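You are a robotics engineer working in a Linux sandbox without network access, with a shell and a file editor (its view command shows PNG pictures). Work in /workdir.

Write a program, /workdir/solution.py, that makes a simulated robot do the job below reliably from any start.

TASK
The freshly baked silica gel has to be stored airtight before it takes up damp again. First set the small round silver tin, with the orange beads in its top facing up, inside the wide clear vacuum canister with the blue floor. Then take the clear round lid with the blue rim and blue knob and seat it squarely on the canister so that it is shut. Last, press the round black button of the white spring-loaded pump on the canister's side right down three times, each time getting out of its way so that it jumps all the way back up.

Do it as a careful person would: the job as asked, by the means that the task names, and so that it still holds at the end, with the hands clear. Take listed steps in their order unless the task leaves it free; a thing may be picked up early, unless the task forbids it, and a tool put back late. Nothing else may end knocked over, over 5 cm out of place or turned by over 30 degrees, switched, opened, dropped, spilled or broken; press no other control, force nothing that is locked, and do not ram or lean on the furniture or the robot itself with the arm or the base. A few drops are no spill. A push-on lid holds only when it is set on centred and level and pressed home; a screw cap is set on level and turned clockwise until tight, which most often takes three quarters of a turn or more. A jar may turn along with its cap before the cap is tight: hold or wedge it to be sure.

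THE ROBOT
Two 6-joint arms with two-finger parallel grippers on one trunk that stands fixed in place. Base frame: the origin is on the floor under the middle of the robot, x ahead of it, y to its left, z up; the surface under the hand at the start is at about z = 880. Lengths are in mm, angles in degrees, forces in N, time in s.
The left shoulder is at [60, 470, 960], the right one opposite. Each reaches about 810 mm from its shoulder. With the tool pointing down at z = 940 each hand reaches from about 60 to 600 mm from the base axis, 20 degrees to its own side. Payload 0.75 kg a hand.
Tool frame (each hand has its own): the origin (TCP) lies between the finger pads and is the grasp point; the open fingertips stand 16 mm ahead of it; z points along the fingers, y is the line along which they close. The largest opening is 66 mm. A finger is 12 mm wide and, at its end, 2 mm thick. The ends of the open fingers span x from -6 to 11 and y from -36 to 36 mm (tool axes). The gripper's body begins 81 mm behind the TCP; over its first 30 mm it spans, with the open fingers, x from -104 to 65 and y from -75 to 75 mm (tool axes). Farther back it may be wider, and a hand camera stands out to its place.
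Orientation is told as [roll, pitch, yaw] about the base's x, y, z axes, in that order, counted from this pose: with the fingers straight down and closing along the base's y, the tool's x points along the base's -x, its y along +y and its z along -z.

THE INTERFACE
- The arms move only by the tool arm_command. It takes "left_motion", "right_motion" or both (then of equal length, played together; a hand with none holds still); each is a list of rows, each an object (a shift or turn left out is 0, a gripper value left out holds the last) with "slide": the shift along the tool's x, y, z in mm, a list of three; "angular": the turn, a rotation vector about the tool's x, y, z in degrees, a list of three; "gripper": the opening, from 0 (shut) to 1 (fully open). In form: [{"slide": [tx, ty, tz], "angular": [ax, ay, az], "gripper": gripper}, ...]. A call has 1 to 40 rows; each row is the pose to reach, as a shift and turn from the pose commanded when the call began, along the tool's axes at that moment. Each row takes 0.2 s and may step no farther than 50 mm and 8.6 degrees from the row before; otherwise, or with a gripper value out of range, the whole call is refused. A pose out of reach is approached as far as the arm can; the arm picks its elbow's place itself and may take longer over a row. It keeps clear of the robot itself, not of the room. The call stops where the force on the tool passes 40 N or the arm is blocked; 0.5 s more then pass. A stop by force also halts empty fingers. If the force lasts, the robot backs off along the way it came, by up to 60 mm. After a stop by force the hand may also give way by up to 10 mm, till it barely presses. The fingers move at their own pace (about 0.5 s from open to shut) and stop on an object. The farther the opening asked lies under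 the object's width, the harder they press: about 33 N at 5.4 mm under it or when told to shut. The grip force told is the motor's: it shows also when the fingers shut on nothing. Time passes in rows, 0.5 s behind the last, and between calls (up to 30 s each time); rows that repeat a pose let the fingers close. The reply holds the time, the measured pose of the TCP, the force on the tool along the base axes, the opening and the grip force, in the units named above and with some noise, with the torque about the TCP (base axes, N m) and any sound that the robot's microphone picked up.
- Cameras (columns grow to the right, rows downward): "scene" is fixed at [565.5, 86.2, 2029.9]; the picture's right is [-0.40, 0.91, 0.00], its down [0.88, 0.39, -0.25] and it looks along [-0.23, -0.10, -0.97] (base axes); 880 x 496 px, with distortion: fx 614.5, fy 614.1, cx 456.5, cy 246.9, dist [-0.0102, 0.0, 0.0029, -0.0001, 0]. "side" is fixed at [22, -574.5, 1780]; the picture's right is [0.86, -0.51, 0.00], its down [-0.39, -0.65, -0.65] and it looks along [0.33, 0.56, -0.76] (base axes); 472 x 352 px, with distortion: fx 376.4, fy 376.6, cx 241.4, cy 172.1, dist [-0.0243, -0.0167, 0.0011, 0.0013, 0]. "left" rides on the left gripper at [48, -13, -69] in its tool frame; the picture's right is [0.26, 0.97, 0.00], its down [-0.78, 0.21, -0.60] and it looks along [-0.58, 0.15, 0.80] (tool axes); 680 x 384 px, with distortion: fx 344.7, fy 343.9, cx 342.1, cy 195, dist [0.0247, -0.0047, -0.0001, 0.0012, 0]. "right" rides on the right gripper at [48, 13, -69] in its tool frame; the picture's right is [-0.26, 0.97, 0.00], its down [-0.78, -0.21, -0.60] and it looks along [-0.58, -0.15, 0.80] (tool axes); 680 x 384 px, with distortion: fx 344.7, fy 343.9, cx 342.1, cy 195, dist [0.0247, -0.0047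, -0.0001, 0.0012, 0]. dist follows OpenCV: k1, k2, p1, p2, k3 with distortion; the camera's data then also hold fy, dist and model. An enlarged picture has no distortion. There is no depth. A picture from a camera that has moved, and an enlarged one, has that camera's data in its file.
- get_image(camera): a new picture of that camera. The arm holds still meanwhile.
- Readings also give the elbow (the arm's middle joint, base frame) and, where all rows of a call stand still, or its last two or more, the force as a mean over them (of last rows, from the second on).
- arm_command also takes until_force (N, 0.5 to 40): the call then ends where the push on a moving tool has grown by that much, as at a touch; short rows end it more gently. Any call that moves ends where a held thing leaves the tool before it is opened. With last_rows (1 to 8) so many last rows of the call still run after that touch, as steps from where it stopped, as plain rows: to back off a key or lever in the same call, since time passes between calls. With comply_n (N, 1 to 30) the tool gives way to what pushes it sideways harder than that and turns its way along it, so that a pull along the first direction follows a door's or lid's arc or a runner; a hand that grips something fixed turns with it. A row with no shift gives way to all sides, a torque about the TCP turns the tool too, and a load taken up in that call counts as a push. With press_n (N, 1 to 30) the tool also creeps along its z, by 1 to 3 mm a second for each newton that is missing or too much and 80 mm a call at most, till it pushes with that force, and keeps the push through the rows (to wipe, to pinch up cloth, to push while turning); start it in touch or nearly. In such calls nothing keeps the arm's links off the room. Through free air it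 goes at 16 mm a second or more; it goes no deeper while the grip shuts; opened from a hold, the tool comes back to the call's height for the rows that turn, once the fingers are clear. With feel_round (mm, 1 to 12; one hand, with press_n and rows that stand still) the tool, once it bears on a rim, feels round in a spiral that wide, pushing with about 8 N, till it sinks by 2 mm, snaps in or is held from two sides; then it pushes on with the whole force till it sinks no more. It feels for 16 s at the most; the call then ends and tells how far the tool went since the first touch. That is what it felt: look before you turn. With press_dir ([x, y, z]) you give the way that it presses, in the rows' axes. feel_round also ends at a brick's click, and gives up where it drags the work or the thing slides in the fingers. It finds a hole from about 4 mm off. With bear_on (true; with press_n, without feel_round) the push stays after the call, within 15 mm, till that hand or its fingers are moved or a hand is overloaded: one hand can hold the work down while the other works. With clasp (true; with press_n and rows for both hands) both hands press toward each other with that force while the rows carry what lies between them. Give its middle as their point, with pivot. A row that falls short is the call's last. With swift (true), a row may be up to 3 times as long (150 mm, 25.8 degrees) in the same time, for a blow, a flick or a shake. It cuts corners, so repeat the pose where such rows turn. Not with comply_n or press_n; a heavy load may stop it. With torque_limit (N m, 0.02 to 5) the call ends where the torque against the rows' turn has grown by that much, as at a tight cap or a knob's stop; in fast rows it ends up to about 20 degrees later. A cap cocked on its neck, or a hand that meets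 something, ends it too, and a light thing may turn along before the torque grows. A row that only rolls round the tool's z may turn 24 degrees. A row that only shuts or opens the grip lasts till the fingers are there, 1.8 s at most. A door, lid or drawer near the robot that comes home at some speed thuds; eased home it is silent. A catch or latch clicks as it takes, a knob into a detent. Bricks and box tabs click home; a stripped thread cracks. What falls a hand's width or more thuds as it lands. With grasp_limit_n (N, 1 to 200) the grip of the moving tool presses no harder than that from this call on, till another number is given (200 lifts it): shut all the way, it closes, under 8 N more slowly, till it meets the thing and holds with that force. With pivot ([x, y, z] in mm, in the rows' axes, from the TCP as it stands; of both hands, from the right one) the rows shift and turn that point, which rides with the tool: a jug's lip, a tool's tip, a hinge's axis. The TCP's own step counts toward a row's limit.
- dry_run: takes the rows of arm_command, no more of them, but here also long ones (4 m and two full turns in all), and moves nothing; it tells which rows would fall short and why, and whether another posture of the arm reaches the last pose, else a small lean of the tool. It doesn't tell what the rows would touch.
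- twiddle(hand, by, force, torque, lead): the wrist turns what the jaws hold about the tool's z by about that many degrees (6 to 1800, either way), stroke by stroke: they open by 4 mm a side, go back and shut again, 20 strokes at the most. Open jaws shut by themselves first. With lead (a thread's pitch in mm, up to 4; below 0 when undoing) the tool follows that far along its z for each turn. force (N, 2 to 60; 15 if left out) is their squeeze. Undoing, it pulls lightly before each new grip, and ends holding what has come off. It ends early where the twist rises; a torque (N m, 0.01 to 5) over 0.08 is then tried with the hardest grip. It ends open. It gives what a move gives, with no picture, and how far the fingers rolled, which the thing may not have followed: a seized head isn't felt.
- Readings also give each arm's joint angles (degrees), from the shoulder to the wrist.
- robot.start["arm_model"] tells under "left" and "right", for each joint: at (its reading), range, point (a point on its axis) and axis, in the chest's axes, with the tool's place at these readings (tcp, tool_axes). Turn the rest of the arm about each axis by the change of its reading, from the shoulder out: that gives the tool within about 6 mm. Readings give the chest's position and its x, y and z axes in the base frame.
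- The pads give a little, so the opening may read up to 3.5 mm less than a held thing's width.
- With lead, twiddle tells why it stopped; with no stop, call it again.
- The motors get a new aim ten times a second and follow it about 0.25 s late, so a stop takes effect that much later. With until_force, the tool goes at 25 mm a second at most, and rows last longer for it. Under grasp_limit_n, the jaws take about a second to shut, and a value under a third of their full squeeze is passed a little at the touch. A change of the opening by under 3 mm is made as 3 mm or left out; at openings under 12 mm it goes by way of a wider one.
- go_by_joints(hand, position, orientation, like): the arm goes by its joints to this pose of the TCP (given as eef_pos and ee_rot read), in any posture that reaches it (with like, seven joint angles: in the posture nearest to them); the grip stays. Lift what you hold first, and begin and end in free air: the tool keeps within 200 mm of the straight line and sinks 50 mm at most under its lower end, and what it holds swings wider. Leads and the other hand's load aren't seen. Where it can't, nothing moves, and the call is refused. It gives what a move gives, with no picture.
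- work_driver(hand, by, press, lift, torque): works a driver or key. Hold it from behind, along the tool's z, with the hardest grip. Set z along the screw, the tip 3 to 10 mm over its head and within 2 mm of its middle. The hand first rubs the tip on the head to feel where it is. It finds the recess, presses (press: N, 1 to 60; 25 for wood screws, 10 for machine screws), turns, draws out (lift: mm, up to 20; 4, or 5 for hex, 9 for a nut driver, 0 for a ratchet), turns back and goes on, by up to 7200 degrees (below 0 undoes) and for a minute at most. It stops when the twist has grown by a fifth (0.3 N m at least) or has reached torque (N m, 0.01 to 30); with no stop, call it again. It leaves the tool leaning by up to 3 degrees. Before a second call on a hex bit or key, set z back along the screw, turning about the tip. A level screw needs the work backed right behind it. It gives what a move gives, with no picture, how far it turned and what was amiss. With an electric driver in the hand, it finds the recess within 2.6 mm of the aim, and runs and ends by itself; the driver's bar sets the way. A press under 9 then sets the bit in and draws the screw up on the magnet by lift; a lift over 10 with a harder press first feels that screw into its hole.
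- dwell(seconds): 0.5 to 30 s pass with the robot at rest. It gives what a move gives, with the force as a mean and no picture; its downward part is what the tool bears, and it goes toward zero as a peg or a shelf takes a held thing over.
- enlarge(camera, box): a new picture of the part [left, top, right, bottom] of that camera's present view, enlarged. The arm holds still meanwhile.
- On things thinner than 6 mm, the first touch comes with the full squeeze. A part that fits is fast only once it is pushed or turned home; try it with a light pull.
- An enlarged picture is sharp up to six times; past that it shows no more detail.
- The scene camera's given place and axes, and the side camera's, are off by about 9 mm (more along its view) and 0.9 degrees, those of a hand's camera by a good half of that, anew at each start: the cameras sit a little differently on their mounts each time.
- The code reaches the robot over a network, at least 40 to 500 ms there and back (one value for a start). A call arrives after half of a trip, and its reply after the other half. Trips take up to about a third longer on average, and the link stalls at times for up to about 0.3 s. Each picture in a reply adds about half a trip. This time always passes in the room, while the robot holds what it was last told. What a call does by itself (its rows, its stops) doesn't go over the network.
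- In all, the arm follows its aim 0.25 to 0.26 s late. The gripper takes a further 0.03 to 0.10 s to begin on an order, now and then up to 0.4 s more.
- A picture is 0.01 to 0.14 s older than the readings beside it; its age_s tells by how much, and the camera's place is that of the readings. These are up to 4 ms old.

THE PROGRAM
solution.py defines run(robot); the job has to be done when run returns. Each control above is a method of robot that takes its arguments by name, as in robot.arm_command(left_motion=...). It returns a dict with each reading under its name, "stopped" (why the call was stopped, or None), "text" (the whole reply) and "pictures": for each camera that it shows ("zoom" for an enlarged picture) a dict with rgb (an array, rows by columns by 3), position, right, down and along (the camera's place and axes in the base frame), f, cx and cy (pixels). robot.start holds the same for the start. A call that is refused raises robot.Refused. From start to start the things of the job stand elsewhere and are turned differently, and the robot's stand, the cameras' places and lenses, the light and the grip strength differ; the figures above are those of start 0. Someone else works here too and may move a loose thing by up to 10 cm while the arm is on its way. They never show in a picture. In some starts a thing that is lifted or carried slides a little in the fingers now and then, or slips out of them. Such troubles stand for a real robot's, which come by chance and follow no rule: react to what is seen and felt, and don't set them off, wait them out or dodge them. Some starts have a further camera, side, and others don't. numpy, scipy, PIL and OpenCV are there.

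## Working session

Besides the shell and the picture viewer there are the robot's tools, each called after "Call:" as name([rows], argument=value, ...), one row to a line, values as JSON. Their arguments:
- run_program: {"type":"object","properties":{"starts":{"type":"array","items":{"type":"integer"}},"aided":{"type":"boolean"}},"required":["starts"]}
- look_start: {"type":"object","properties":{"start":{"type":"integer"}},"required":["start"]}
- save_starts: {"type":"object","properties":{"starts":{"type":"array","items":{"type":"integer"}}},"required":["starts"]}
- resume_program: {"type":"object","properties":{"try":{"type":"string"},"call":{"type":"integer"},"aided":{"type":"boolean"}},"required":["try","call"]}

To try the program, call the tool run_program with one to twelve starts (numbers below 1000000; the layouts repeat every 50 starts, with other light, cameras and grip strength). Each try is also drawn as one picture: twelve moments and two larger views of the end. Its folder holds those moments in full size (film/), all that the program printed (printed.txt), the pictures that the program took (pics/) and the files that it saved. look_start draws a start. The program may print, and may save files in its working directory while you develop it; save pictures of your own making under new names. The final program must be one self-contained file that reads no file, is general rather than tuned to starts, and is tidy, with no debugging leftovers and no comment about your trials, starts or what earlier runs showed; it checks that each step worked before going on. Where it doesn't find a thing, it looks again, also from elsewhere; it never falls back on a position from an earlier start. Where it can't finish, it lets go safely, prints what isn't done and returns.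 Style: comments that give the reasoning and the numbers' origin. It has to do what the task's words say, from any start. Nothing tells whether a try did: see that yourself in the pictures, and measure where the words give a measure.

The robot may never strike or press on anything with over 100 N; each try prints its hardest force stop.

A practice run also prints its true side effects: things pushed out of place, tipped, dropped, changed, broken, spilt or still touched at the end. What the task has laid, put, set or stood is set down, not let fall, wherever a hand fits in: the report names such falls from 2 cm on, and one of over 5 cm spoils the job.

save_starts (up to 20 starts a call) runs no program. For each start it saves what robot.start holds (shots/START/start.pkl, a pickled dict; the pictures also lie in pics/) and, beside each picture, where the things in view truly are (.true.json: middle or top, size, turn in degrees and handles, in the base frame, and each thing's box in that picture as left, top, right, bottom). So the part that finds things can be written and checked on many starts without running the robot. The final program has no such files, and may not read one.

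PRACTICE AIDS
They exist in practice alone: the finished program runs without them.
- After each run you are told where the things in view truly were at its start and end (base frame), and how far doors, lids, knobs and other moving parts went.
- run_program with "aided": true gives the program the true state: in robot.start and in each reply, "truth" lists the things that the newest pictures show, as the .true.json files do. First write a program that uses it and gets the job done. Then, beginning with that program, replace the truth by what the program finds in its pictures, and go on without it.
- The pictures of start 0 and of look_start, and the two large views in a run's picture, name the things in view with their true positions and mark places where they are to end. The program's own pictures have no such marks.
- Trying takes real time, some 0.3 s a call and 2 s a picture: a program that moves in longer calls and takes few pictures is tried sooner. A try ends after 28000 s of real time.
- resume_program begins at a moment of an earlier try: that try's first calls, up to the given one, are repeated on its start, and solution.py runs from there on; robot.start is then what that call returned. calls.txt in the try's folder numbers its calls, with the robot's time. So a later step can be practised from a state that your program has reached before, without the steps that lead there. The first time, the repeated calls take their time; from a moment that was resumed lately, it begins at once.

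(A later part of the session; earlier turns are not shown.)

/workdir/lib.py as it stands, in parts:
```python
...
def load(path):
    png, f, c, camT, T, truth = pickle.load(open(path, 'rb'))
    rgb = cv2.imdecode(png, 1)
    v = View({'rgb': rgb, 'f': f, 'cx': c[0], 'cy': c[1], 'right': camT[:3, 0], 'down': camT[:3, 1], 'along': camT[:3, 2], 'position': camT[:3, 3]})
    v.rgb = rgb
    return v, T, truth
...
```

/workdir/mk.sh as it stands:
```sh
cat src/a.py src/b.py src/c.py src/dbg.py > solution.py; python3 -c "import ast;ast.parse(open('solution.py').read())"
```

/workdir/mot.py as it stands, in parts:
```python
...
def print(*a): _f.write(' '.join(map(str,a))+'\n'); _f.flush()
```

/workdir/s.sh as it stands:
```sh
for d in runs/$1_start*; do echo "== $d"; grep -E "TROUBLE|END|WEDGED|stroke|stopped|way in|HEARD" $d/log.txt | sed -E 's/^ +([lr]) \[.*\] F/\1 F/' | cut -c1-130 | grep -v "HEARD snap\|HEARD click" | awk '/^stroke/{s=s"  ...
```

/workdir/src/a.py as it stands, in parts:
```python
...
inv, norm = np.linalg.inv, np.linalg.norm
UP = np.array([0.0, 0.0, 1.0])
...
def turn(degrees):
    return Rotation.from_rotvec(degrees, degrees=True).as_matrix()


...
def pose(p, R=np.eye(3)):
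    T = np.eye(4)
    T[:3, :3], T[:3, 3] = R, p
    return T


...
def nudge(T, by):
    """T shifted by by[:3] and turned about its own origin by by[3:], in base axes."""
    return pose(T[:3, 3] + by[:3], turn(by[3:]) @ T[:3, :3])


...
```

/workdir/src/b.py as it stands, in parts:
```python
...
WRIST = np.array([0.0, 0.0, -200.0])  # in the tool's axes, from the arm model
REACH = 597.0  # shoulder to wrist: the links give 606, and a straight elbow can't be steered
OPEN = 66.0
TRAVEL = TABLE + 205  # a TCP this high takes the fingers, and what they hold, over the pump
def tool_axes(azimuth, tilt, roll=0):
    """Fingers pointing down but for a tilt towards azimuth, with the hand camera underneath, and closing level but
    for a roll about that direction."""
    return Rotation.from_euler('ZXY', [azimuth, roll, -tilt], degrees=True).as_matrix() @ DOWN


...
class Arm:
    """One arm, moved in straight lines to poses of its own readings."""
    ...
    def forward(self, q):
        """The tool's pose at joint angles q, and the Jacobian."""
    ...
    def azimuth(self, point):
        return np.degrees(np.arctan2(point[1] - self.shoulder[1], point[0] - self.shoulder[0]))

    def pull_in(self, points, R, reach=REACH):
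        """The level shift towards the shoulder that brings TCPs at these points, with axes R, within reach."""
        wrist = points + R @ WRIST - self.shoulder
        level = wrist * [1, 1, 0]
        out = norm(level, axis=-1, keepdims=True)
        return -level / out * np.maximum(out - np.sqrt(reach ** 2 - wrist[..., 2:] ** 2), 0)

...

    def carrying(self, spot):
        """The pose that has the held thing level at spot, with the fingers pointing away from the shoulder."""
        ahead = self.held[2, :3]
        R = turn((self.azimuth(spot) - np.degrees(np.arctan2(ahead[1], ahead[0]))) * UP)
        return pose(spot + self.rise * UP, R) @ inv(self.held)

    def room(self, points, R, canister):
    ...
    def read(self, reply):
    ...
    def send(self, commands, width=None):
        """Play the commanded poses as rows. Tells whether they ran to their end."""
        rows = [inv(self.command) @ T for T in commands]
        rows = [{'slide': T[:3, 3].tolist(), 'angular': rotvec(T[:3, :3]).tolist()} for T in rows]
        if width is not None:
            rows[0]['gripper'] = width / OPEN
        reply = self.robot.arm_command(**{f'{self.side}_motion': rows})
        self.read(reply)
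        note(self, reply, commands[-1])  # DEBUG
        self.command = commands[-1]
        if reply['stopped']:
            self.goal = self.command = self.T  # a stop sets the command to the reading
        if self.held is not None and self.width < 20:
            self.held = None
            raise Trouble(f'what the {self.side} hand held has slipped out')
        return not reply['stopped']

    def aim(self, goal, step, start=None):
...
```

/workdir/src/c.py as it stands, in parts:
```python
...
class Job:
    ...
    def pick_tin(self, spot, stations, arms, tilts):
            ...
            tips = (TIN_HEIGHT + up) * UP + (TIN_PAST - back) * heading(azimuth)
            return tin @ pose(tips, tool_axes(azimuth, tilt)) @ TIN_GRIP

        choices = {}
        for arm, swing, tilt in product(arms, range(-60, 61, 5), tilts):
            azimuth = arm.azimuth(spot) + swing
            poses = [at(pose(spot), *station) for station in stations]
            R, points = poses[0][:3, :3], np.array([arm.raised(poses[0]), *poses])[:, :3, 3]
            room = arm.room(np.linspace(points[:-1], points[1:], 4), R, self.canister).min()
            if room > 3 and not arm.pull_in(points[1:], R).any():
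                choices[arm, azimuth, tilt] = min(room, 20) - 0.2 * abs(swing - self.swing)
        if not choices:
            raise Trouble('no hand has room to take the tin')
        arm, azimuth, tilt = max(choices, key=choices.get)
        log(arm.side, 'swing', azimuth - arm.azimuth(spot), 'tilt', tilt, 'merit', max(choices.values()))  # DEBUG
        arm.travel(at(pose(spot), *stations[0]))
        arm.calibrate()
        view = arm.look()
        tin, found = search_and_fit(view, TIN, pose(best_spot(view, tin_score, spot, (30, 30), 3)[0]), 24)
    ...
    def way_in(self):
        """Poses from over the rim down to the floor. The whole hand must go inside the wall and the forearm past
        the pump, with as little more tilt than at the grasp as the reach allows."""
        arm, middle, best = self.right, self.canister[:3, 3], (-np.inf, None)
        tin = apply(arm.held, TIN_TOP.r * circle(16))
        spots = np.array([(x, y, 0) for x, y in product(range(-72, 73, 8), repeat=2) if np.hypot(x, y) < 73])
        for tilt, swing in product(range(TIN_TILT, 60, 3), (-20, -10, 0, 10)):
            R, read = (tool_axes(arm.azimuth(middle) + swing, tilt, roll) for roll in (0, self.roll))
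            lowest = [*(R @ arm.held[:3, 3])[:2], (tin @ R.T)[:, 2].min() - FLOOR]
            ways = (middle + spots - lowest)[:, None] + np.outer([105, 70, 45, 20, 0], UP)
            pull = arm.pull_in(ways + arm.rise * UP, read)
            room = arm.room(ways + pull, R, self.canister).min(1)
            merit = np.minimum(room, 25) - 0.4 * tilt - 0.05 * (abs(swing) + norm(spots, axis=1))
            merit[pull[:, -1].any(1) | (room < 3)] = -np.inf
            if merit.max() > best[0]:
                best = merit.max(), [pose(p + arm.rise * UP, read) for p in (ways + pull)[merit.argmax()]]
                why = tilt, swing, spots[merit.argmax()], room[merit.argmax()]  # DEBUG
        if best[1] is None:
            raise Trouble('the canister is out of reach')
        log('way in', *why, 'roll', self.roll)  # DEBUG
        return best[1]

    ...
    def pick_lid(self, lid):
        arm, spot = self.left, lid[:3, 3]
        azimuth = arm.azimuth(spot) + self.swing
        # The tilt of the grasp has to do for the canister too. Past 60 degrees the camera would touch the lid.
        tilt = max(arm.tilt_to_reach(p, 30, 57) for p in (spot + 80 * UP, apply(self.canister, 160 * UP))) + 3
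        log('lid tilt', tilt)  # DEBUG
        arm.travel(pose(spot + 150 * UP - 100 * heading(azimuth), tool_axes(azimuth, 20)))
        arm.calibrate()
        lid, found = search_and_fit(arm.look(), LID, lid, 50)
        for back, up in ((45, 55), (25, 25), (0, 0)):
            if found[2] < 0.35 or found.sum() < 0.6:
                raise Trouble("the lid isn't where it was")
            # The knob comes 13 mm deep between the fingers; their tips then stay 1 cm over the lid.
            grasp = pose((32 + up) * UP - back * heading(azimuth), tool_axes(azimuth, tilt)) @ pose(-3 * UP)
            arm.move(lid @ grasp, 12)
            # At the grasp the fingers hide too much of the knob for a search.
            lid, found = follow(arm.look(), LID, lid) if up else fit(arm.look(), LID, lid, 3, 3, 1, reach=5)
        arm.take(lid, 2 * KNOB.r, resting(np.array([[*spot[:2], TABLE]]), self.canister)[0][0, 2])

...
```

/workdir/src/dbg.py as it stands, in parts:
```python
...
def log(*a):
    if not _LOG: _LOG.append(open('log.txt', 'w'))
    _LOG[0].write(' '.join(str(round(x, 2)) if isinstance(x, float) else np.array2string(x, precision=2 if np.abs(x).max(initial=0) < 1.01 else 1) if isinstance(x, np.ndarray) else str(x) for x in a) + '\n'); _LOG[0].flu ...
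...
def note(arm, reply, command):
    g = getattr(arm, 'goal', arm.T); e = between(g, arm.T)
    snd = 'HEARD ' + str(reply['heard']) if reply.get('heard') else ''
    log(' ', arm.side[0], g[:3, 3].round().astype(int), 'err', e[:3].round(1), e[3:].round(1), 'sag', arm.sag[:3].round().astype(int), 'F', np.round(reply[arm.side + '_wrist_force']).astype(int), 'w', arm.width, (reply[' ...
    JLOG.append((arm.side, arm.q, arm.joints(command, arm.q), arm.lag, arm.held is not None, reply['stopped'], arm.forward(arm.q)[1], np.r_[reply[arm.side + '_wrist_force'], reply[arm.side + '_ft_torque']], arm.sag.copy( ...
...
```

```bash
cd /workdir && python3 - <<'E'
c=open('src/c.py').read(); b=open('src/b.py').read(); g=open('src/dbg.py').read()
def rep(s,a,n):
    assert s.count(a)==1,(s.count(a),a)
    return s.replace(a,n)
b=rep(b,'''REACH = 597.0  # shoulder to wrist: the links give 606, and a straight elbow can't be steered
''','''LINKS, REACH = 606.0, 597.0  # shoulder to wrist: what the links give, and what is used, for a straight elbow locks
BEND = 13  # a straight wrist locks too; this much bend leaves some when the hand is turned by its reading's error
''')
b=rep(b,'''    def carrying(self, spot):
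        """The pose that has the held thing level at spot, with the fingers pointing away from the shoulder."""
        ahead = self.held[2, :3]
        R = turn((self.azimuth(spot) - np.degrees(np.arctan2(ahead[1], ahead[0]))) * UP)
        return pose(spot + self.rise * UP, R) @ inv(self.held)
''','''    def bend(self, points, R):
        """The angle between forearm and hand with the TCP at each point; the two links are about equally long."""
        wrist = points + R @ WRIST - self.shoulder
        out = norm(wrist[..., :2], axis=-1)
        slope = np.arctan2(wrist[..., 2], out) - np.arccos(np.minimum(norm(wrist, axis=-1) / LINKS, 1))
        return np.degrees(np.arccos(np.cos(slope) * (wrist[..., :2] @ R[:2, 2]) / out + np.sin(slope) * R[2, 2]))

    def swerve(self, T):
        """By how much the hand must be turned inward for its wrist to stay well bent on the way down to T."""
        way = T[:3, 3] + np.outer(range(0, 160, 20), UP)
        return next((yaw for yaw in -self.sign * np.arange(0, 45, 5)
                     if self.bend(way, turn(yaw * UP) @ T[:3, :3]).min() > BEND + 4), 0)

    def carrying(self, spot):
        """The pose that has the held thing level at spot, with the fingers pointing away from the shoulder."""
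        ahead, place = self.held[2, :3], spot + self.rise * UP
        yaw = self.azimuth(spot) - np.degrees(np.arctan2(ahead[1], ahead[0]))
        yaw += self.swerve(pose(place, turn(yaw * UP)) @ inv(self.held))
        return pose(place, turn(yaw * UP)) @ inv(self.held)
''')
b=rep(b,'''        self.command = commands[-1]
        if reply['stopped']:
            self.goal = self.command = self.T  # a stop sets the command to the reading
''','''        self.command, short = commands[-1], 'out of reach' in reply['text']
        if reply['stopped']:  # a stop sets the command to the reading
            self.goal = self.command = self.T
        elif short:  # the call has ended at a row that the arm couldn't take, and the command has stayed there
            self.goal, self.command = self.T, nudge(self.T, self.sag)
''')
b=rep(b,"        return not reply['stopped']\n","        return not (reply['stopped'] or short)\n")
c=rep(c,'''            room = arm.room(np.linspace(points[:-1], points[1:], 4), R, self.canister).min()
            if room > 3 and not arm.pull_in(points[1:], R).any():
''','''            way = np.linspace(points[:-1], points[1:], 4)
            room = arm.room(way, R, self.canister).min()
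            if room > 3 and arm.bend(way, R).min() > BEND and not arm.pull_in(points[1:], R).any():
''')
c=rep(c,"merit[pull[:, -1].any(1) | (room < 3)] = -np.inf","merit[pull[:, -1].any(1) | (room < 3) | (arm.bend(ways + pull, R).min(1) < BEND)] = -np.inf")
c=rep(c,'''        log('lid tilt', tilt)  # DEBUG
''','''        azimuth += arm.swerve(pose(spot + 32 * UP, tool_axes(azimuth, tilt)))
        log('lid tilt', tilt, 'swerve', azimuth - arm.azimuth(spot))  # DEBUG
''')
g=rep(g,"    snd = 'HEARD '","    if 'out of reach' in reply['text']: log('SHORT TROUBLE', [l for l in reply['text'].split('\\n') if 'out of reach' in l][0])\n    snd = 'HEARD '")
open('src/c.py','w').write(c); open('src/b.py','w').write(b); open('src/dbg.py','w').write(g)
E
sh mk.sh; cat > t25.py <<'E'
from lib import *
class R: start=pickle.load(open('shots/35/start.pkl','rb'))
arms={s:Arm(R,s) for s in ('left','right')}
err=[]
for d in sorted(glob.glob('runs/028*/jlog.pkl')):
    for j in pickle.load(open(d,'rb')):
        a=arms[j[0]]; T=a.forward(j[1])[0]; err.append(a.bend(T[:3,3],T[:3,:3])-abs(j[1][4]))
print('bend error',np.percentile(err,[0,5,50,95,100]))
a=arms['left']
for tilt in (33,38,42,46,50,55,60):
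    print(tilt,[a.swerve(pose([x,y,912],tool_axes(a.azimuth([x,y]),tilt))) for x,y in ((380,400),(450,400),(450,300),(500,250),(550,250),(600,200))])
a=arms['right']
print([round(float(a.bend(np.array([x,y,904.]),tool_axes(a.azimuth([x,y]),35))),1) for x,y in ((300,-450),(330,-370),(352,-370),(400,-300),(450,-250),(552,-123))])
E
python3 t25.py
```

```text
bend error [-0.59 -0.07  0.27  0.89  1.45]
33 [np.int64(0), np.int64(0), np.int64(0), np.int64(0), np.int64(0), np.int64(0)]
38 [np.int64(-15), np.int64(-15), np.int64(-10), np.int64(0), np.int64(0), np.int64(0)]
42 [np.int64(-15), np.int64(-15), np.int64(-15), np.int64(-15), np.int64(-10), np.int64(0)]
46 [np.int64(-15), np.int64(-20), np.int64(-20), np.int64(-20), np.int64(-15), np.int64(-10)]
50 [np.int64(-15), np.int64(-15), np.int64(-15), np.int64(-20), np.int64(-20), np.int64(-15)]
55 [np.int64(-15), np.int64(-15), np.int64(-15), np.int64(-15), np.int64(-15), np.int64(-20)]
60 [np.int64(-10), np.int64(-15), np.int64(-15), np.int64(-15), np.int64(-15), np.int64(-15)]
[21.3, 16.5, 15.5, 15.3, 18.2, 32.9]
```

Call:
run_program(starts=[35,31], aided=true)

```text
start 35: the program ran to its end; ended at 204 s after 131 calls; force stops 0; side effects: none; picture: runs/038_start35/film.png
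truly, at the start (base frame, mm): silica gel tin middle [429.0, -291.0, 891.0], turned -44.0 degrees; vacuum canister inside top [540.0, -40.0, 886.0], turned 0.0 degrees; canister lid middle [500.0, 250.0, 898.0], turned 90.0 degrees; vacuum canister middle [540.0, -63.0, 922.0], turned 0.0 degrees; vacuum pump middle [490.0, -190.0, 1014.0], slid to -0.0 (shut 0.0, open 45.0); air valve middle [595.0, -190.0, 922.0], slid to -0.0 (shut 0.0, open 2.0)
truly, at the end (base frame, mm): silica gel tin middle [571.0, -17.0, 897.0], turned -12.0 degrees; vacuum canister inside top [539.0, -40.0, 886.0], turned 0.0 degrees; canister lid middle [539.0, -40.0, 984.0], turned 91.0 degrees; vacuum canister middle [539.0, -63.0, 922.0], turned 0.0 degrees; vacuum pump middle [490.0, -190.0, 1014.0], slid to -0.0 (shut 0.0, open 45.0); spiral vase middle [670.0, -450.0, 940.0], turned -43.0 degrees; glue dauber middle [660.0, -580.0, 928.0], turned -90.0 degrees
truly, parts that move: vacuum pump slides from 0 (shut) to 45 (open) mm: -0 at the start, -0 to 45 on the way, -0 at the end; air valve slides from 0 (shut) to 2 (open) mm: -0 at the start, -0 to -0 on the way, -0 at the end; assembly bench drawer three slides from 0 (shut) to 380 (open) mm: 0 at the start, 0 to 0 on the way, 0 at the end; assembly bench drawer two slides from 0 (shut) to 380 (open) mm: 0 at the start, 0 to 0 on the way, 0 at the end; printer twenty-one power switch turns from -9 (shut) to 9 (open) degrees: 9 at the start, 9 to 9 on the way, 9 at the end
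the tin isn't where it was; looking again

start 31: the program ran to its end; ended at 197 s after 144 calls; force stops 0; side effects: none; picture: runs/038_start31/film.png
truly, at the start (base frame, mm): silica gel tin middle [522.0, -276.0, 891.0], turned -128.0 degrees; vacuum canister inside top [540.0, -40.0, 886.0], turned 0.0 degrees; canister lid middle [500.0, 250.0, 898.0], turned 90.0 degrees; vacuum canister middle [540.0, -63.0, 922.0], turned 0.0 degrees; vacuum pump middle [490.0, -190.0, 1014.0], slid to -0.0 (shut 0.0, open 45.0); air valve middle [595.0, -190.0, 922.0], slid to -0.0 (shut 0.0, open 2.0)
truly, at the end (base frame, mm): silica gel tin middle [578.0, -18.0, 897.0], turned -128.0 degrees; vacuum canister inside top [541.0, -41.0, 886.0], turned 0.0 degrees; canister lid middle [541.0, -41.0, 984.0], turned 87.0 degrees; vacuum canister middle [541.0, -64.0, 922.0], turned 0.0 degrees; vacuum pump middle [491.0, -191.0, 1014.0], slid to -0.0 (shut 0.0, open 45.0); spiral vase middle [670.0, -450.0, 940.0], turned -43.0 degrees; glue dauber middle [660.0, -580.0, 928.0], turned -90.0 degrees
truly, parts that move: vacuum pump slides from 0 (shut) to 45 (open) mm: -0 at the start, -0 to 45 on the way, -0 at the end; air valve slides from 0 (shut) to 2 (open) mm: -0 at the start, -0 to -0 on the way, -0 at the end; assembly bench drawer three slides from 0 (shut) to 380 (open) mm: 0 at the start, 0 to 0 on the way, 0 at the end; assembly bench drawer two slides from 0 (shut) to 380 (open) mm: 0 at the start, 0 to 0 on the way, 0 at the end; printer twenty-one power switch turns from -9 (shut) to 9 (open) degrees: 9 at the start, 9 to 9 on the way, 9 at the end
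what the right hand held has slipped out; looking again
```

```bash
cd /workdir && cat > q5.py <<'E'
import pickle,glob,sys
for d in sorted(glob.glob(f'/workdir/runs/{sys.argv[1]}*/jlog.pkl')):
    J=pickle.load(open(d,'rb'))
    m={s:min([abs(j[1][4]) for j in J if j[0]==s] or [999]) for s in ('left','right')}
    q4={s:max([abs(j[1][3]) for j in J if j[0]==s] or [0]) for s in ('left','right')}
    print(f"{d.split('/')[3]} L {m['left']:.0f}/{q4['left']:.0f} R {m['right']:.0f}/{q4['right']:.0f}",end='; ')
E
sh s.sh 038; grep -h "lid tilt" runs/038*/log.txt; python3 q5.py 038
```

```text
== runs/038_start31
way in 35 0 [32 24  0] 25.8 roll 0.32
r F [-3  0 -2] w 0.0 stopped in row 6 (right hand): the held thing left the tool; the comma 
TROUBLE what the right hand held has slipped out
way in 35 0 [32 24  0] 28.81 roll 0.01
END [578.0, -18.0, 897.0] 0 [541.0, -41.0, 886.0] [541.0, -41.0, 984.0] 0
strokes 43.1 43.78 43.28
== runs/038_start35
TROUBLE the tin isn't where it was
way in 35 0 [24 24  0] 25.27 roll -0.01
END [571.0, -17.0, 897.0] 0 [539.0, -40.0, 886.0] [539.0, -40.0, 984.0] 0
strokes 43.94 43.86 44.49
lid tilt 51 swerve -20.0
lid tilt 50 swerve -20.0
038_start31 L 19/92 R 18/38; 038_start35 L 19/89 R 12/9; 
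```

Call:
run_program(starts=[36,37,39,3,22,30,78,62,76,88,66,68], aided=true)

```text
start 36: the program ran to its end; ended at 208 s after 131 calls; force stops 0; side effects: none; picture: runs/039_start36/film.png
truly, at the start (base frame, mm): silica gel tin middle [476.0, -370.0, 891.0], turned 50.0 degrees; vacuum canister inside top [540.0, 10.0, 886.0], turned 0.0 degrees; canister lid middle [500.0, 300.0, 898.0], turned 90.0 degrees; vacuum canister middle [540.0, -13.0, 922.0], turned 0.0 degrees; vacuum pump middle [490.0, -140.0, 1014.0], slid to -0.0 (shut 0.0, open 45.0); air valve middle [595.0, -140.0, 922.0], slid to -0.0 (shut 0.0, open 2.0)
truly, at the end (base frame, mm): silica gel tin middle [577.0, 45.0, 897.0], turned 75.0 degrees; vacuum canister inside top [540.0, 7.0, 886.0], turned -1.0 degrees; canister lid middle [540.0, 7.0, 984.0], turned 75.0 degrees; vacuum canister middle [540.0, -16.0, 922.0], turned -1.0 degrees; vacuum pump middle [489.0, -142.0, 1014.0], slid to -0.0 (shut 0.0, open 45.0); glue dauber middle [660.0, -530.0, 928.0], turned -90.0 degrees; spiral vase middle [670.0, -400.0, 940.0], turned -43.0 degrees
truly, parts that move: vacuum pump slides from 0 (shut) to 45 (open) mm: -0 at the start, -0 to 45 on the way, -0 at the end; air valve slides from 0 (shut) to 2 (open) mm: -0 at the start, -0 to -0 on the way, -0 at the end; assembly bench drawer three slides from 0 (shut) to 380 (open) mm: 0 at the start, 0 to 0 on the way, 0 at the end; assembly bench drawer two slides from 0 (shut) to 380 (open) mm: 0 at the start, 0 to 0 on the way, 0 at the end; printer twenty-one power switch turns from -9 (shut) to 9 (open) degrees: 9 at the start, 9 to 9 on the way, 9 at the end
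the tin isn't where it was; looking again

start 37: the program ran to its end; ended at 165 s after 132 calls; force stops 1, the hardest at 40 N; side effects: none; picture: runs/039_start37/film.png
truly, at the start (base frame, mm): silica gel tin middle [418.0, -184.0, 891.0], turned -56.0 degrees; vacuum canister inside top [490.0, 60.0, 886.0], turned 0.0 degrees; canister lid middle [450.0, 350.0, 898.0], turned 90.0 degrees; vacuum canister middle [490.0, 37.0, 922.0], turned 0.0 degrees; vacuum pump middle [440.0, -90.0, 1014.0], slid to -0.0 (shut 0.0, open 45.0); glue dauber middle [610.0, -480.0, 928.0], turned -90.0 degrees; filament spool middle [710.0, -499.0, 1169.0], turned -180.0 degrees; spiral vase middle [620.0, -350.0, 940.0], turned -43.0 degrees; glue tin middle [610.0, -570.0, 885.0], turned 90.0 degrees
truly, at the end (base frame, mm): silica gel tin middle [505.0, 79.0, 897.0], turned -53.0 degrees; vacuum canister inside top [491.0, 62.0, 886.0], turned -2.0 degrees; canister lid middle [491.0, 62.0, 984.0], turned 60.0 degrees; vacuum canister middle [491.0, 39.0, 922.0], turned -2.0 degrees; vacuum pump middle [436.0, -87.0, 1014.0], slid to -0.0 (shut 0.0, open 45.0); glue dauber middle [610.0, -480.0, 928.0], turned -90.0 degrees; spiral vase middle [620.0, -350.0, 940.0], turned -43.0 degrees; filament spool middle [710.0, -499.0, 1169.0], turned -180.0 degrees; glue tin middle [610.0, -570.0, 885.0], turned 90.0 degrees; star knob middle [618.0, 502.0, 897.0], turned 68.0 degrees; star knob middle [620.0, 441.0, 897.0], turned 36.0 degrees; star knob middle [619.0, 377.0, 897.0], turned 31.0 degrees
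truly, parts that move: vacuum pump slides from 0 (shut) to 45 (open) mm: -0 at the start, -0 to 45 on the way, -0 at the end; air valve slides from 0 (shut) to 2 (open) mm: -0 at the start, -0 to -0 on the way, -0 at the end; assembly bench drawer three slides from 0 (shut) to 380 (open) mm: 0 at the start, 0 to 0 on the way, 0 at the end; assembly bench drawer two slides from 0 (shut) to 380 (open) mm: 0 at the start, 0 to 0 on the way, 0 at the end; printer twenty-one power switch turns from -9 (shut) to 9 (open) degrees: 9 at the start, 9 to 9 on the way, 9 at the end
the pump's button isn't where it was; looking again

start 39: the program ran to its end; ended at 163 s after 144 calls; force stops 2, the hardest at 40 N; side effects: none; picture: runs/039_start39/film.png
truly, at the start (base frame, mm): silica gel tin middle [514.0, -298.0, 891.0], turned -144.0 degrees; vacuum canister inside top [490.0, 10.0, 886.0], turned 0.0 degrees; canister lid middle [450.0, 300.0, 898.0], turned 90.0 degrees; vacuum canister middle [490.0, -13.0, 922.0], turned 0.0 degrees; vacuum pump middle [440.0, -140.0, 1014.0], slid to -0.0 (shut 0.0, open 45.0); air valve middle [545.0, -140.0, 922.0], slid to -0.0 (shut 0.0, open 2.0)
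truly, at the end (base frame, mm): silica gel tin middle [517.0, 33.0, 897.0], turned -119.0 degrees; vacuum canister inside top [495.0, 7.0, 886.0], turned 0.0 degrees; canister lid middle [495.0, 7.0, 984.0], turned 65.0 degrees; vacuum canister middle [495.0, -16.0, 922.0], turned 0.0 degrees; vacuum pump middle [446.0, -144.0, 1014.0], slid to -0.0 (shut 0.0, open 45.0); glue dauber middle [610.0, -530.0, 928.0], turned -90.0 degrees; spiral vase middle [620.0, -400.0, 940.0], turned -43.0 degrees; star knob middle [618.0, 452.0, 897.0], turned 68.0 degrees; star knob middle [620.0, 391.0, 897.0], turned 36.0 degrees; plate sponge middle [605.0, 620.0, 894.0]; printer twenty-one print key middle [673.0, 656.0, 1313.0], slid to -0.0 (shut 0.0, open 2.0); star knob middle [619.0, 327.0, 897.0], turned 31.0 degrees; glue tin middle [610.0, -620.0, 885.0], turned 90.0 degrees
truly, parts that move: vacuum pump slides from 0 (shut) to 45 (open) mm: -0 at the start, -0 to 45 on the way, -0 at the end; air valve slides from 0 (shut) to 2 (open) mm: -0 at the start, -0 to -0 on the way, -0 at the end; assembly bench drawer three slides from 0 (shut) to 380 (open) mm: 0 at the start, 0 to 0 on the way, 0 at the end; assembly bench drawer two slides from 0 (shut) to 380 (open) mm: 0 at the start, 0 to 0 on the way, 0 at the end; printer twenty-one power switch turns from -9 (shut) to 9 (open) degrees: 9 at the start, 9 to 9 on the way, 9 at the end; printer twenty-one print key slides from 0 (shut) to 2 (open) mm: -0 at the start, -0 to -0 on the way, -0 at the end
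what the left hand held has slipped out; looking again

start 3: the program ran to its end; ended at 159 s after 130 calls; force stops 0; side effects: none; picture: runs/039_start3/film.png
truly, at the start (base frame, mm): silica gel tin middle [352.0, -226.0, 891.0], turned 165.0 degrees; vacuum canister inside top [490.0, 60.0, 886.0], turned 0.0 degrees; canister lid middle [450.0, 350.0, 898.0], turned 90.0 degrees; vacuum canister middle [490.0, 37.0, 922.0], turned 0.0 degrees; vacuum pump middle [440.0, -90.0, 1014.0], slid to -0.0 (shut 0.0, open 45.0); air valve middle [545.0, -90.0, 922.0], slid to -0.0 (shut 0.0, open 2.0)
truly, at the end (base frame, mm): silica gel tin middle [507.0, 79.0, 897.0], turned 180.0 degrees; vacuum canister inside top [491.0, 60.0, 886.0], turned 0.0 degrees; canister lid middle [491.0, 60.0, 984.0], turned 65.0 degrees; vacuum canister middle [491.0, 37.0, 922.0], turned 0.0 degrees; vacuum pump middle [441.0, -90.0, 1014.0], slid to -0.0 (shut 0.0, open 45.0); glue dauber middle [610.0, -480.0, 928.0], turned -90.0 degrees; filament spool middle [710.0, -499.0, 1169.0], turned -180.0 degrees; spiral vase middle [620.0, -350.0, 940.0], turned -43.0 degrees; glue tin middle [610.0, -570.0, 885.0], turned 90.0 degrees; star knob middle [618.0, 502.0, 897.0], turned 68.0 degrees; star knob middle [620.0, 441.0, 897.0], turned 36.0 degrees; star knob middle [619.0, 377.0, 897.0], turned 31.0 degrees
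truly, parts that move: vacuum pump slides from 0 (shut) to 45 (open) mm: -0 at the start, -0 to 45 on the way, -0 at the end; air valve slides from 0 (shut) to 2 (open) mm: -0 at the start, -0 to -0 on the way, -0 at the end; assembly bench drawer three slides from 0 (shut) to 380 (open) mm: 0 at the start, 0 to 0 on the way, 0 at the end; assembly bench drawer two slides from 0 (shut) to 380 (open) mm: 0 at the start, 0 to 0 on the way, 0 at the end; printer twenty-one power switch turns from -9 (shut) to 9 (open) degrees: 9 at the start, 9 to 9 on the way, 9 at the end
the tin isn't where it was; looking again

start 22: the program ran to its end; ended at 160 s after 123 calls; force stops 0; side effects: none; picture: runs/039_start22/film.png
truly, at the start (base frame, mm): silica gel tin middle [395.0, -123.0, 891.0], turned 6.0 degrees; vacuum canister inside top [490.0, 110.0, 886.0], turned 0.0 degrees; canister lid middle [450.0, 400.0, 898.0], turned 90.0 degrees; vacuum canister middle [490.0, 87.0, 922.0], turned 0.0 degrees; vacuum pump middle [440.0, -40.0, 1014.0], slid to -0.0 (shut 0.0, open 45.0); glue dauber middle [610.0, -430.0, 928.0], turned -90.0 degrees; filament spool middle [710.0, -449.0, 1169.0], turned -180.0 degrees; glue tin middle [610.0, -520.0, 885.0], turned 90.0 degrees; microfibre cloth middle [502.0, -723.0, 883.0], its own corners [[432.0, -624.0, 883.0], [404.0, -788.0, 883.0], [568.0, -819.0, 883.0], [597.0, -654.0, 883.0]], 100% lying open; air valve middle [545.0, -40.0, 922.0], slid to -0.0 (shut 0.0, open 2.0); spiral vase middle [620.0, -300.0, 940.0], turned -43.0 degrees; belt pulley middle [610.0, 300.0, 889.0], turned -79.0 degrees
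truly, at the end (base frame, mm): silica gel tin middle [518.0, 148.0, 897.0], turned 0.0 degrees; vacuum canister inside top [493.0, 112.0, 886.0], turned 0.0 degrees; canister lid middle [493.0, 112.0, 984.0], turned 60.0 degrees; vacuum canister middle [493.0, 89.0, 922.0], turned 0.0 degrees; vacuum pump middle [443.0, -38.0, 1014.0], slid to -0.0 (shut 0.0, open 45.0); glue dauber middle [610.0, -430.0, 928.0], turned -90.0 degrees; filament spool middle [710.0, -449.0, 1169.0], turned -180.0 degrees; glue tin middle [610.0, -520.0, 885.0], turned 90.0 degrees; microfibre cloth middle [502.0, -723.0, 883.0], its own corners [[432.0, -624.0, 883.0], [404.0, -788.0, 883.0], [568.0, -819.0, 883.0], [597.0, -654.0, 883.0]], 100% lying open; star knob middle [620.0, 491.0, 897.0], turned 36.0 degrees; star knob middle [619.0, 427.0, 897.0], turned 31.0 degrees; star knob middle [618.0, 552.0, 897.0], turned 68.0 degrees; spiral vase middle [620.0, -300.0, 940.0], turned -43.0 degrees
truly, parts that move: vacuum pump slides from 0 (shut) to 45 (open) mm: -0 at the start, -0 to 45 on the way, -0 at the end; air valve slides from 0 (shut) to 2 (open) mm: -0 at the start, -0 to -0 on the way, -0 at the end; assembly bench drawer three slides from 0 (shut) to 380 (open) mm: 0 at the start, 0 to 0 on the way, 0 at the end; assembly bench drawer two slides from 0 (shut) to 380 (open) mm: 0 at the start, 0 to 0 on the way, 0 at the end; printer twenty-one power switch turns from -9 (shut) to 9 (open) degrees: 9 at the start, 9 to 9 on the way, 9 at the end

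start 30: the program ran to its end; ended at 150 s after 130 calls; force stops 0; side effects: none; picture: runs/039_start30/film.png
truly, at the start (base frame, mm): silica gel tin middle [446.0, -282.0, 891.0], turned 93.0 degrees; vacuum canister inside top [590.0, 10.0, 886.0], turned 0.0 degrees; canister lid middle [550.0, 300.0, 898.0], turned 90.0 degrees; vacuum canister middle [590.0, -13.0, 922.0], turned 0.0 degrees; vacuum pump middle [540.0, -140.0, 1014.0], slid to -0.0 (shut 0.0, open 45.0)
truly, at the end (base frame, mm): silica gel tin middle [626.0, 35.0, 897.0], turned 112.0 degrees; vacuum canister inside top [591.0, 10.0, 886.0], turned 0.0 degrees; canister lid middle [591.0, 10.0, 984.0], turned 87.0 degrees; vacuum canister middle [591.0, -13.0, 922.0], turned 0.0 degrees; vacuum pump middle [540.0, -139.0, 1014.0], slid to -0.0 (shut 0.0, open 45.0)
truly, parts that move: vacuum pump slides from 0 (shut) to 45 (open) mm: -0 at the start, -0 to 45 on the way, -0 at the end; air valve slides from 0 (shut) to 2 (open) mm: -0 at the start, -0 to -0 on the way, -0 at the end; assembly bench drawer three slides from 0 (shut) to 380 (open) mm: 0 at the start, 0 to 0 on the way, 0 at the end; assembly bench drawer two slides from 0 (shut) to 380 (open) mm: 0 at the start, 0 to 0 on the way, 0 at the end; printer twenty-one power switch turns from -9 (shut) to 9 (open) degrees: 9 at the start, 9 to 9 on the way, 9 at the end

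start 78: the program ran to its end; ended at 231 s after 149 calls; force stops 0; side effects: fresh gel was dropped, not set down; silica gel tin was let fall 8 cm into its place; picture: runs/039_start78/film.png
truly, at the start (base frame, mm): silica gel tin middle [502.0, -318.0, 891.0], turned -105.0 degrees; vacuum canister inside top [540.0, 60.0, 886.0], turned 0.0 degrees; canister lid middle [500.0, 350.0, 898.0], turned 90.0 degrees; vacuum canister middle [540.0, 37.0, 922.0], turned 0.0 degrees; vacuum pump middle [490.0, -90.0, 1014.0], slid to -0.0 (shut 0.0, open 45.0); glue dauber middle [660.0, -480.0, 928.0], turned -90.0 degrees
truly, at the end (base frame, mm): silica gel tin middle [566.0, 62.0, 897.0], turned -74.0 degrees; vacuum canister inside top [543.0, 58.0, 886.0], turned 0.0 degrees; canister lid middle [543.0, 58.0, 984.0], turned 63.0 degrees; vacuum canister middle [543.0, 35.0, 922.0], turned 0.0 degrees; vacuum pump middle [492.0, -92.0, 1014.0], slid to -0.0 (shut 0.0, open 45.0); glue dauber middle [660.0, -480.0, 928.0], turned -90.0 degrees
truly, parts that move: vacuum pump slides from 0 (shut) to 45 (open) mm: -0 at the start, -0 to 45 on the way, -0 at the end; air valve slides from 0 (shut) to 2 (open) mm: -0 at the start, -0 to -0 on the way, -0 at the end; assembly bench drawer three slides from 0 (shut) to 380 (open) mm: 0 at the start, 0 to 0 on the way, 0 at the end; assembly bench drawer two slides from 0 (shut) to 380 (open) mm: 0 at the start, 0 to 0 on the way, 0 at the end
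what the right hand held has slipped out; looking again
what the right hand held has slipped out; looking again

start 62: the program ran to its end; ended at 154 s after 130 calls; force stops 3, the hardest at 40 N; side effects: none; picture: runs/039_start62/film.png
truly, at the start (base frame, mm): silica gel tin middle [490.0, -237.0, 891.0], turned -102.0 degrees; vacuum canister inside top [540.0, 10.0, 886.0], turned 0.0 degrees; canister lid middle [500.0, 300.0, 898.0], turned 90.0 degrees; vacuum canister middle [540.0, -13.0, 922.0], turned 0.0 degrees; vacuum pump middle [490.0, -140.0, 1014.0], slid to -0.0 (shut 0.0, open 45.0); air valve middle [595.0, -140.0, 922.0], slid to -0.0 (shut 0.0, open 2.0)
truly, at the end (base frame, mm): silica gel tin middle [560.0, 34.0, 897.0], turned -104.0 degrees; vacuum canister inside top [542.0, 12.0, 886.0], turned 1.0 degrees; canister lid middle [542.0, 12.0, 984.0], turned 82.0 degrees; vacuum canister middle [542.0, -11.0, 922.0], turned 1.0 degrees; vacuum pump middle [493.0, -139.0, 1014.0], slid to -0.0 (shut 0.0, open 45.0); glue dauber middle [660.0, -530.0, 928.0], turned -90.0 degrees
truly, parts that move: vacuum pump slides from 0 (shut) to 45 (open) mm: -0 at the start, -0 to 45 on the way, -0 at the end; air valve slides from 0 (shut) to 2 (open) mm: -0 at the start, -0 to -0 on the way, -0 at the end; assembly bench drawer three slides from 0 (shut) to 380 (open) mm: 0 at the start, 0 to 0 on the way, 0 at the end; assembly bench drawer two slides from 0 (shut) to 380 (open) mm: 0 at the start, 0 to 0 on the way, 0 at the end; printer twenty-one power switch turns from -9 (shut) to 9 (open) degrees: 9 at the start, 9 to 9 on the way, 9 at the end

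start 76: the program ran to its end; ended at 162 s after 124 calls; force stops 0; side effects: none; picture: runs/039_start76/film.png
truly, at the start (base frame, mm): silica gel tin middle [552.0, -279.0, 891.0], turned 168.0 degrees; vacuum canister inside top [540.0, -40.0, 886.0], turned 0.0 degrees; canister lid middle [500.0, 250.0, 898.0], turned 90.0 degrees; vacuum canister middle [540.0, -63.0, 922.0], turned 0.0 degrees; vacuum pump middle [490.0, -190.0, 1014.0], slid to -0.0 (shut 0.0, open 45.0); air valve middle [595.0, -190.0, 922.0], slid to -0.0 (shut 0.0, open 2.0)
truly, at the end (base frame, mm): silica gel tin middle [568.0, -10.0, 897.0], turned 167.0 degrees; vacuum canister inside top [541.0, -41.0, 886.0], turned 0.0 degrees; canister lid middle [541.0, -41.0, 984.0], turned 87.0 degrees; vacuum canister middle [541.0, -64.0, 922.0], turned 0.0 degrees; vacuum pump middle [491.0, -191.0, 1014.0], slid to -0.0 (shut 0.0, open 45.0); spiral vase middle [670.0, -450.0, 940.0], turned -43.0 degrees; glue dauber middle [660.0, -580.0, 928.0], turned -90.0 degrees
truly, parts that move: vacuum pump slides from 0 (shut) to 45 (open) mm: -0 at the start, -0 to 45 on the way, -0 at the end; air valve slides from 0 (shut) to 2 (open) mm: -0 at the start, -0 to -0 on the way, -0 at the end; assembly bench drawer three slides from 0 (shut) to 380 (open) mm: 0 at the start, 0 to 0 on the way, 0 at the end; assembly bench drawer two slides from 0 (shut) to 380 (open) mm: 0 at the start, 0 to 0 on the way, 0 at the end; printer twenty-one power switch turns from -9 (shut) to 9 (open) degrees: 9 at the start, 9 to 9 on the way, 9 at the end

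start 88: the program ran to its end; ended at 172 s after 130 calls; force stops 0; side effects: none; picture: runs/039_start88/film.png
truly, at the start (base frame, mm): silica gel tin middle [438.0, -344.0, 891.0], turned 147.0 degrees; vacuum canister inside top [472.0, -61.0, 886.0], turned -7.0 degrees; canister lid middle [500.0, 300.0, 898.0], turned 90.0 degrees; vacuum canister middle [469.0, -84.0, 922.0], turned -7.0 degrees; vacuum pump middle [404.0, -204.0, 1014.0], slid to -0.0 (shut 0.0, open 45.0); air valve middle [509.0, -217.0, 922.0], slid to -0.0 (shut 0.0, open 2.0)
truly, at the end (base frame, mm): silica gel tin middle [510.0, -31.0, 897.0], turned 178.0 degrees; vacuum canister inside top [479.0, -52.0, 886.0], turned -7.0 degrees; canister lid middle [479.0, -52.0, 984.0], turned 76.0 degrees; vacuum canister middle [476.0, -75.0, 922.0], turned -7.0 degrees; vacuum pump middle [412.0, -195.0, 1014.0], slid to -0.0 (shut 0.0, open 45.0); air valve middle [516.0, -207.0, 922.0], slid to -0.0 (shut 0.0, open 2.0); glue dauber middle [660.0, -530.0, 928.0], turned -90.0 degrees
truly, parts that move: vacuum pump slides from 0 (shut) to 45 (open) mm: -0 at the start, -0 to 45 on the way, -0 at the end; air valve slides from 0 (shut) to 2 (open) mm: -0 at the start, -0 to -0 on the way, -0 at the end; assembly bench drawer three slides from 0 (shut) to 380 (open) mm: 0 at the start, 0 to 0 on the way, 0 at the end; assembly bench drawer four slides from 0 (shut) to 380 (open) mm: 0 at the start, 0 to 0 on the way, 0 at the end; assembly bench drawer two slides from 0 (shut) to 380 (open) mm: 0 at the start, 0 to 0 on the way, 0 at the end; printer twenty-one power switch turns from -9 (shut) to 9 (open) degrees: 9 at the start, 9 to 9 on the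 way, 9 at the end
the tin isn't where it was; looking again

start 66: the program ran to its end; ended at 168 s after 124 calls; force stops 0; side effects: none; picture: runs/039_start66/film.png
truly, at the start (base frame, mm): silica gel tin middle [396.0, -314.0, 891.0], turned 51.0 degrees; vacuum canister inside top [490.0, -40.0, 886.0], turned 0.0 degrees; canister lid middle [450.0, 250.0, 898.0], turned 90.0 degrees; vacuum canister middle [490.0, -63.0, 922.0], turned 0.0 degrees; vacuum pump middle [440.0, -190.0, 1014.0], slid to -0.0 (shut 0.0, open 45.0); air valve middle [545.0, -190.0, 922.0], slid to -0.0 (shut 0.0, open 2.0); plate sponge middle [605.0, 570.0, 894.0]; star knob middle [618.0, 402.0, 897.0], turned 68.0 degrees; printed gear middle [623.0, -208.0, 893.0], turned 162.0 degrees; printed gear middle [623.0, -270.0, 893.0], turned 75.0 degrees; star knob middle [620.0, 341.0, 897.0], turned 36.0 degrees
truly, at the end (base frame, mm): silica gel tin middle [514.0, -9.0, 897.0], turned 62.0 degrees; vacuum canister inside top [490.0, -38.0, 886.0], turned 0.0 degrees; canister lid middle [490.0, -38.0, 984.0], turned 86.0 degrees; vacuum canister middle [490.0, -61.0, 922.0], turned 0.0 degrees; vacuum pump middle [441.0, -188.0, 1014.0], slid to -0.0 (shut 0.0, open 45.0); spiral vase middle [620.0, -450.0, 940.0], turned -43.0 degrees; glue dauber middle [610.0, -580.0, 928.0], turned -90.0 degrees; plate sponge middle [605.0, 570.0, 894.0]; filament spool middle [710.0, -599.0, 1169.0], turned -180.0 degrees; star knob middle [618.0, 402.0, 897.0], turned 68.0 degrees; printed gear middle [623.0, -332.0, 893.0], turned -35.0 degrees; air valve middle [546.0, -188.0, 922.0], slid to -0.0 (shut 0.0, open 2.0)
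truly, parts that move: vacuum pump slides from 0 (shut) to 45 (open) mm: -0 at the start, -0 to 45 on the way, -0 at the end; air valve slides from 0 (shut) to 2 (open) mm: -0 at the start, -0 to -0 on the way, -0 at the end; assembly bench drawer three slides from 0 (shut) to 380 (open) mm: 0 at the start, 0 to 0 on the way, 0 at the end; printer twenty-one power switch turns from -9 (shut) to 9 (open) degrees: 9 at the start, 9 to 9 on the way, 9 at the end

start 68: the program ran to its end; ended at 144 s after 125 calls; force stops 1, the hardest at 40 N; side effects: none; picture: runs/039_start68/film.png
truly, at the start (base frame, mm): silica gel tin middle [367.0, -170.0, 891.0], turned -110.0 degrees; vacuum canister inside top [490.0, 60.0, 886.0], turned 0.0 degrees; canister lid middle [450.0, 350.0, 898.0], turned 90.0 degrees; vacuum canister middle [490.0, 37.0, 922.0], turned 0.0 degrees; vacuum pump middle [440.0, -90.0, 1014.0], slid to -0.0 (shut 0.0, open 45.0); glue dauber middle [610.0, -480.0, 928.0], turned -90.0 degrees; filament spool middle [710.0, -499.0, 1169.0], turned -180.0 degrees; spiral vase middle [620.0, -350.0, 940.0], turned -43.0 degrees; glue tin middle [610.0, -570.0, 885.0], turned 90.0 degrees; air valve middle [545.0, -90.0, 922.0], slid to -0.0 (shut 0.0, open 2.0)
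truly, at the end (base frame, mm): silica gel tin middle [526.0, 99.0, 897.0], turned -116.0 degrees; vacuum canister inside top [495.0, 61.0, 886.0], turned 0.0 degrees; canister lid middle [495.0, 61.0, 984.0], turned 64.0 degrees; vacuum canister middle [495.0, 38.0, 922.0], turned 0.0 degrees; vacuum pump middle [445.0, -89.0, 1014.0], slid to -0.0 (shut 0.0, open 45.0); glue dauber middle [610.0, -480.0, 928.0], turned -90.0 degrees; filament spool middle [710.0, -499.0, 1169.0], turned -180.0 degrees; spiral vase middle [620.0, -350.0, 940.0], turned -43.0 degrees; glue tin middle [610.0, -570.0, 885.0], turned 90.0 degrees; star knob middle [618.0, 502.0, 897.0], turned 68.0 degrees; star knob middle [620.0, 441.0, 897.0], turned 36.0 degrees; star knob middle [619.0, 377.0, 897.0], turned 31.0 degrees
truly, parts that move: vacuum pump slides from 0 (shut) to 45 (open) mm: -0 at the start, -0 to 45 on the way, -0 at the end; air valve slides from 0 (shut) to 2 (open) mm: -0 at the start, -0 to -0 on the way, -0 at the end; assembly bench drawer three slides from 0 (shut) to 380 (open) mm: 0 at the start, 0 to 0 on the way, 0 at the end; assembly bench drawer two slides from 0 (shut) to 380 (open) mm: 0 at the start, 0 to 0 on the way, 0 at the end; printer twenty-one power switch turns from -9 (shut) to 9 (open) degrees: 9 at the start, 9 to 9 on the way, 9 at the end
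```

```bash
cd /workdir; sh s.sh 039; python3 q5.py 039
```

```text
== runs/039_start22
way in 56 -10 [32 32  0] 12.59 roll 1.7
END [518.0, 148.0, 897.0] 0 [493.0, 112.0, 886.0] [493.0, 112.0, 984.0] 0
strokes 43.57 43.38 43.59
== runs/039_start3
TROUBLE the tin isn't where it was
way in 35 0 [16 16  0] 18.88 roll 1.09
END [507.0, 79.0, 897.0] 0 [491.0, 60.0, 886.0] [491.0, 60.0, 984.0] 0
strokes 43.53 43.67 43.02
== runs/039_start30
way in 53 0 [32 32  0] 16.89 roll -1.68
END [626.0, 35.0, 897.0] 0 [591.0, 10.0, 886.0] [591.0, 10.0, 984.0] 0
strokes 42.47 42.54 42.9
== runs/039_start36
TROUBLE the tin isn't where it was
way in 44 0 [32 40  0] 23.58 roll -2.18
END [577.0, 45.0, 897.0] 0 [540.0, 7.0, 886.0] [540.0, 7.0, 984.0] 0
strokes 44.06 44.04 43.54
== runs/039_start37
way in 35 0 [16 16  0] 19.72 roll 3.34
r F [-23 -27  -5] w 66.0 stopped in row 3 (right hand): the force on the tool passed its limit  
TROUBLE the pump's button isn't where it was
END [505.0, 79.0, 897.0] 0 [491.0, 62.0, 886.0] [491.0, 62.0, 984.0] 0
strokes 44.45 43.64 43.98
== runs/039_start39
way in 35 0 [16 24  0] 24.86 roll -1.79
l F [ 0  0 -1] w 0.0 stopped in row 7 (left hand): the held thing left the tool; the comman 
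TROUBLE what the left hand held has slipped out
r F [-5 -3  9] w 0.7 stopped in row 2 (right hand): the force on the tool passed its limit  
END [517.0, 33.0, 897.0] 0 [495.0, 7.0, 886.0] [495.0, 7.0, 984.0] 0
strokes 44.16 43.62 43.61
== runs/039_start62
way in 35 -10 [24 16  0] 23.93 roll 4.25
r F [6 5 2] w 0.0 stopped in row 1 (right hand): the force on the tool passed its limit  
r F [-7 -5  9] w 1.0 stopped in row 2 (right hand): the force on the tool passed its limit  
r F [-8 -6  9] w 0.0 stopped in row 2 (right hand): the force on the tool passed its limit  
END [560.0, 34.0, 897.0] 0 [542.0, 12.0, 886.0] [542.0, 12.0, 984.0] 0
strokes 43.57 43.56 43.66
== runs/039_start66
way in 35 0 [24 24  0] 25.45 roll 2.22
END [514.0, -9.0, 897.0] 0 [490.0, -38.0, 886.0] [490.0, -38.0, 984.0] 0
strokes 44.19 43.53 44.1
== runs/039_start68
way in 44 -10 [32 32  0] 20.87 roll -0.47
r F [-8 -9 10] w 1.0 stopped in row 2 (right hand): the force on the tool passed its limit  
END [526.0, 99.0, 897.0] 0 [495.0, 61.0, 886.0] [495.0, 61.0, 984.0] 0
strokes 43.93 44.2 43.07
== runs/039_start76
way in 35 0 [24 24  0] 26.23 roll 1.67
END [568.0, -10.0, 897.0] 0 [541.0, -41.0, 886.0] [541.0, -41.0, 984.0] 0
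strokes 44.28 43.91 44.11
== runs/039_start78
way in 53 -10 [40 24  0] 14.84 roll 1.59
r F [-2  1 -1] w 0.0 stopped in row 5 (right hand): the held thing left the tool; the comma 
TROUBLE what the right hand held has slipped out
way in 56 -10 [40 32  0] 17.62 roll 1.56
r F [-4 -6 -3] w 0.0 stopped in row 6 (right hand): the held thing left the tool; the comma HEARD thud
TROUBLE what the right hand held has slipped out
END [566.0, 62.0, 897.0] 0 [543.0, 58.0, 886.0] [543.0, 58.0, 984.0] 0
strokes 43.44 43.08 43.26
== runs/039_start88
TROUBLE the tin isn't where it was
way in 35 -10 [32 16  0] 25.53 roll 0.65
END [510.0, -31.0, 897.0] 0 [479.0, -52.0, 886.0] [479.0, -52.0, 984.0] 0
strokes 42.51 42.93 42.89
039_start22 L 21/5 R 16/23; 039_start3 L 19/15 R 12/12; 039_start30 L 21/87 R 14/13; 039_start36 L 19/20 R 12/22; 039_start37 L 21/9 R 14/22; 039_start39 L 20/14 R 14/15; 039_start62 L 17/27 R 17/20; 039_start66 L 21/48 R 13/15; 039_start68 L 20/6 R 10/14; 039_start76 L 21/80 R 21/29; 039_start78 L 23/7 R 14/14; 039_start88 L 10/63 R 15/12; 
```

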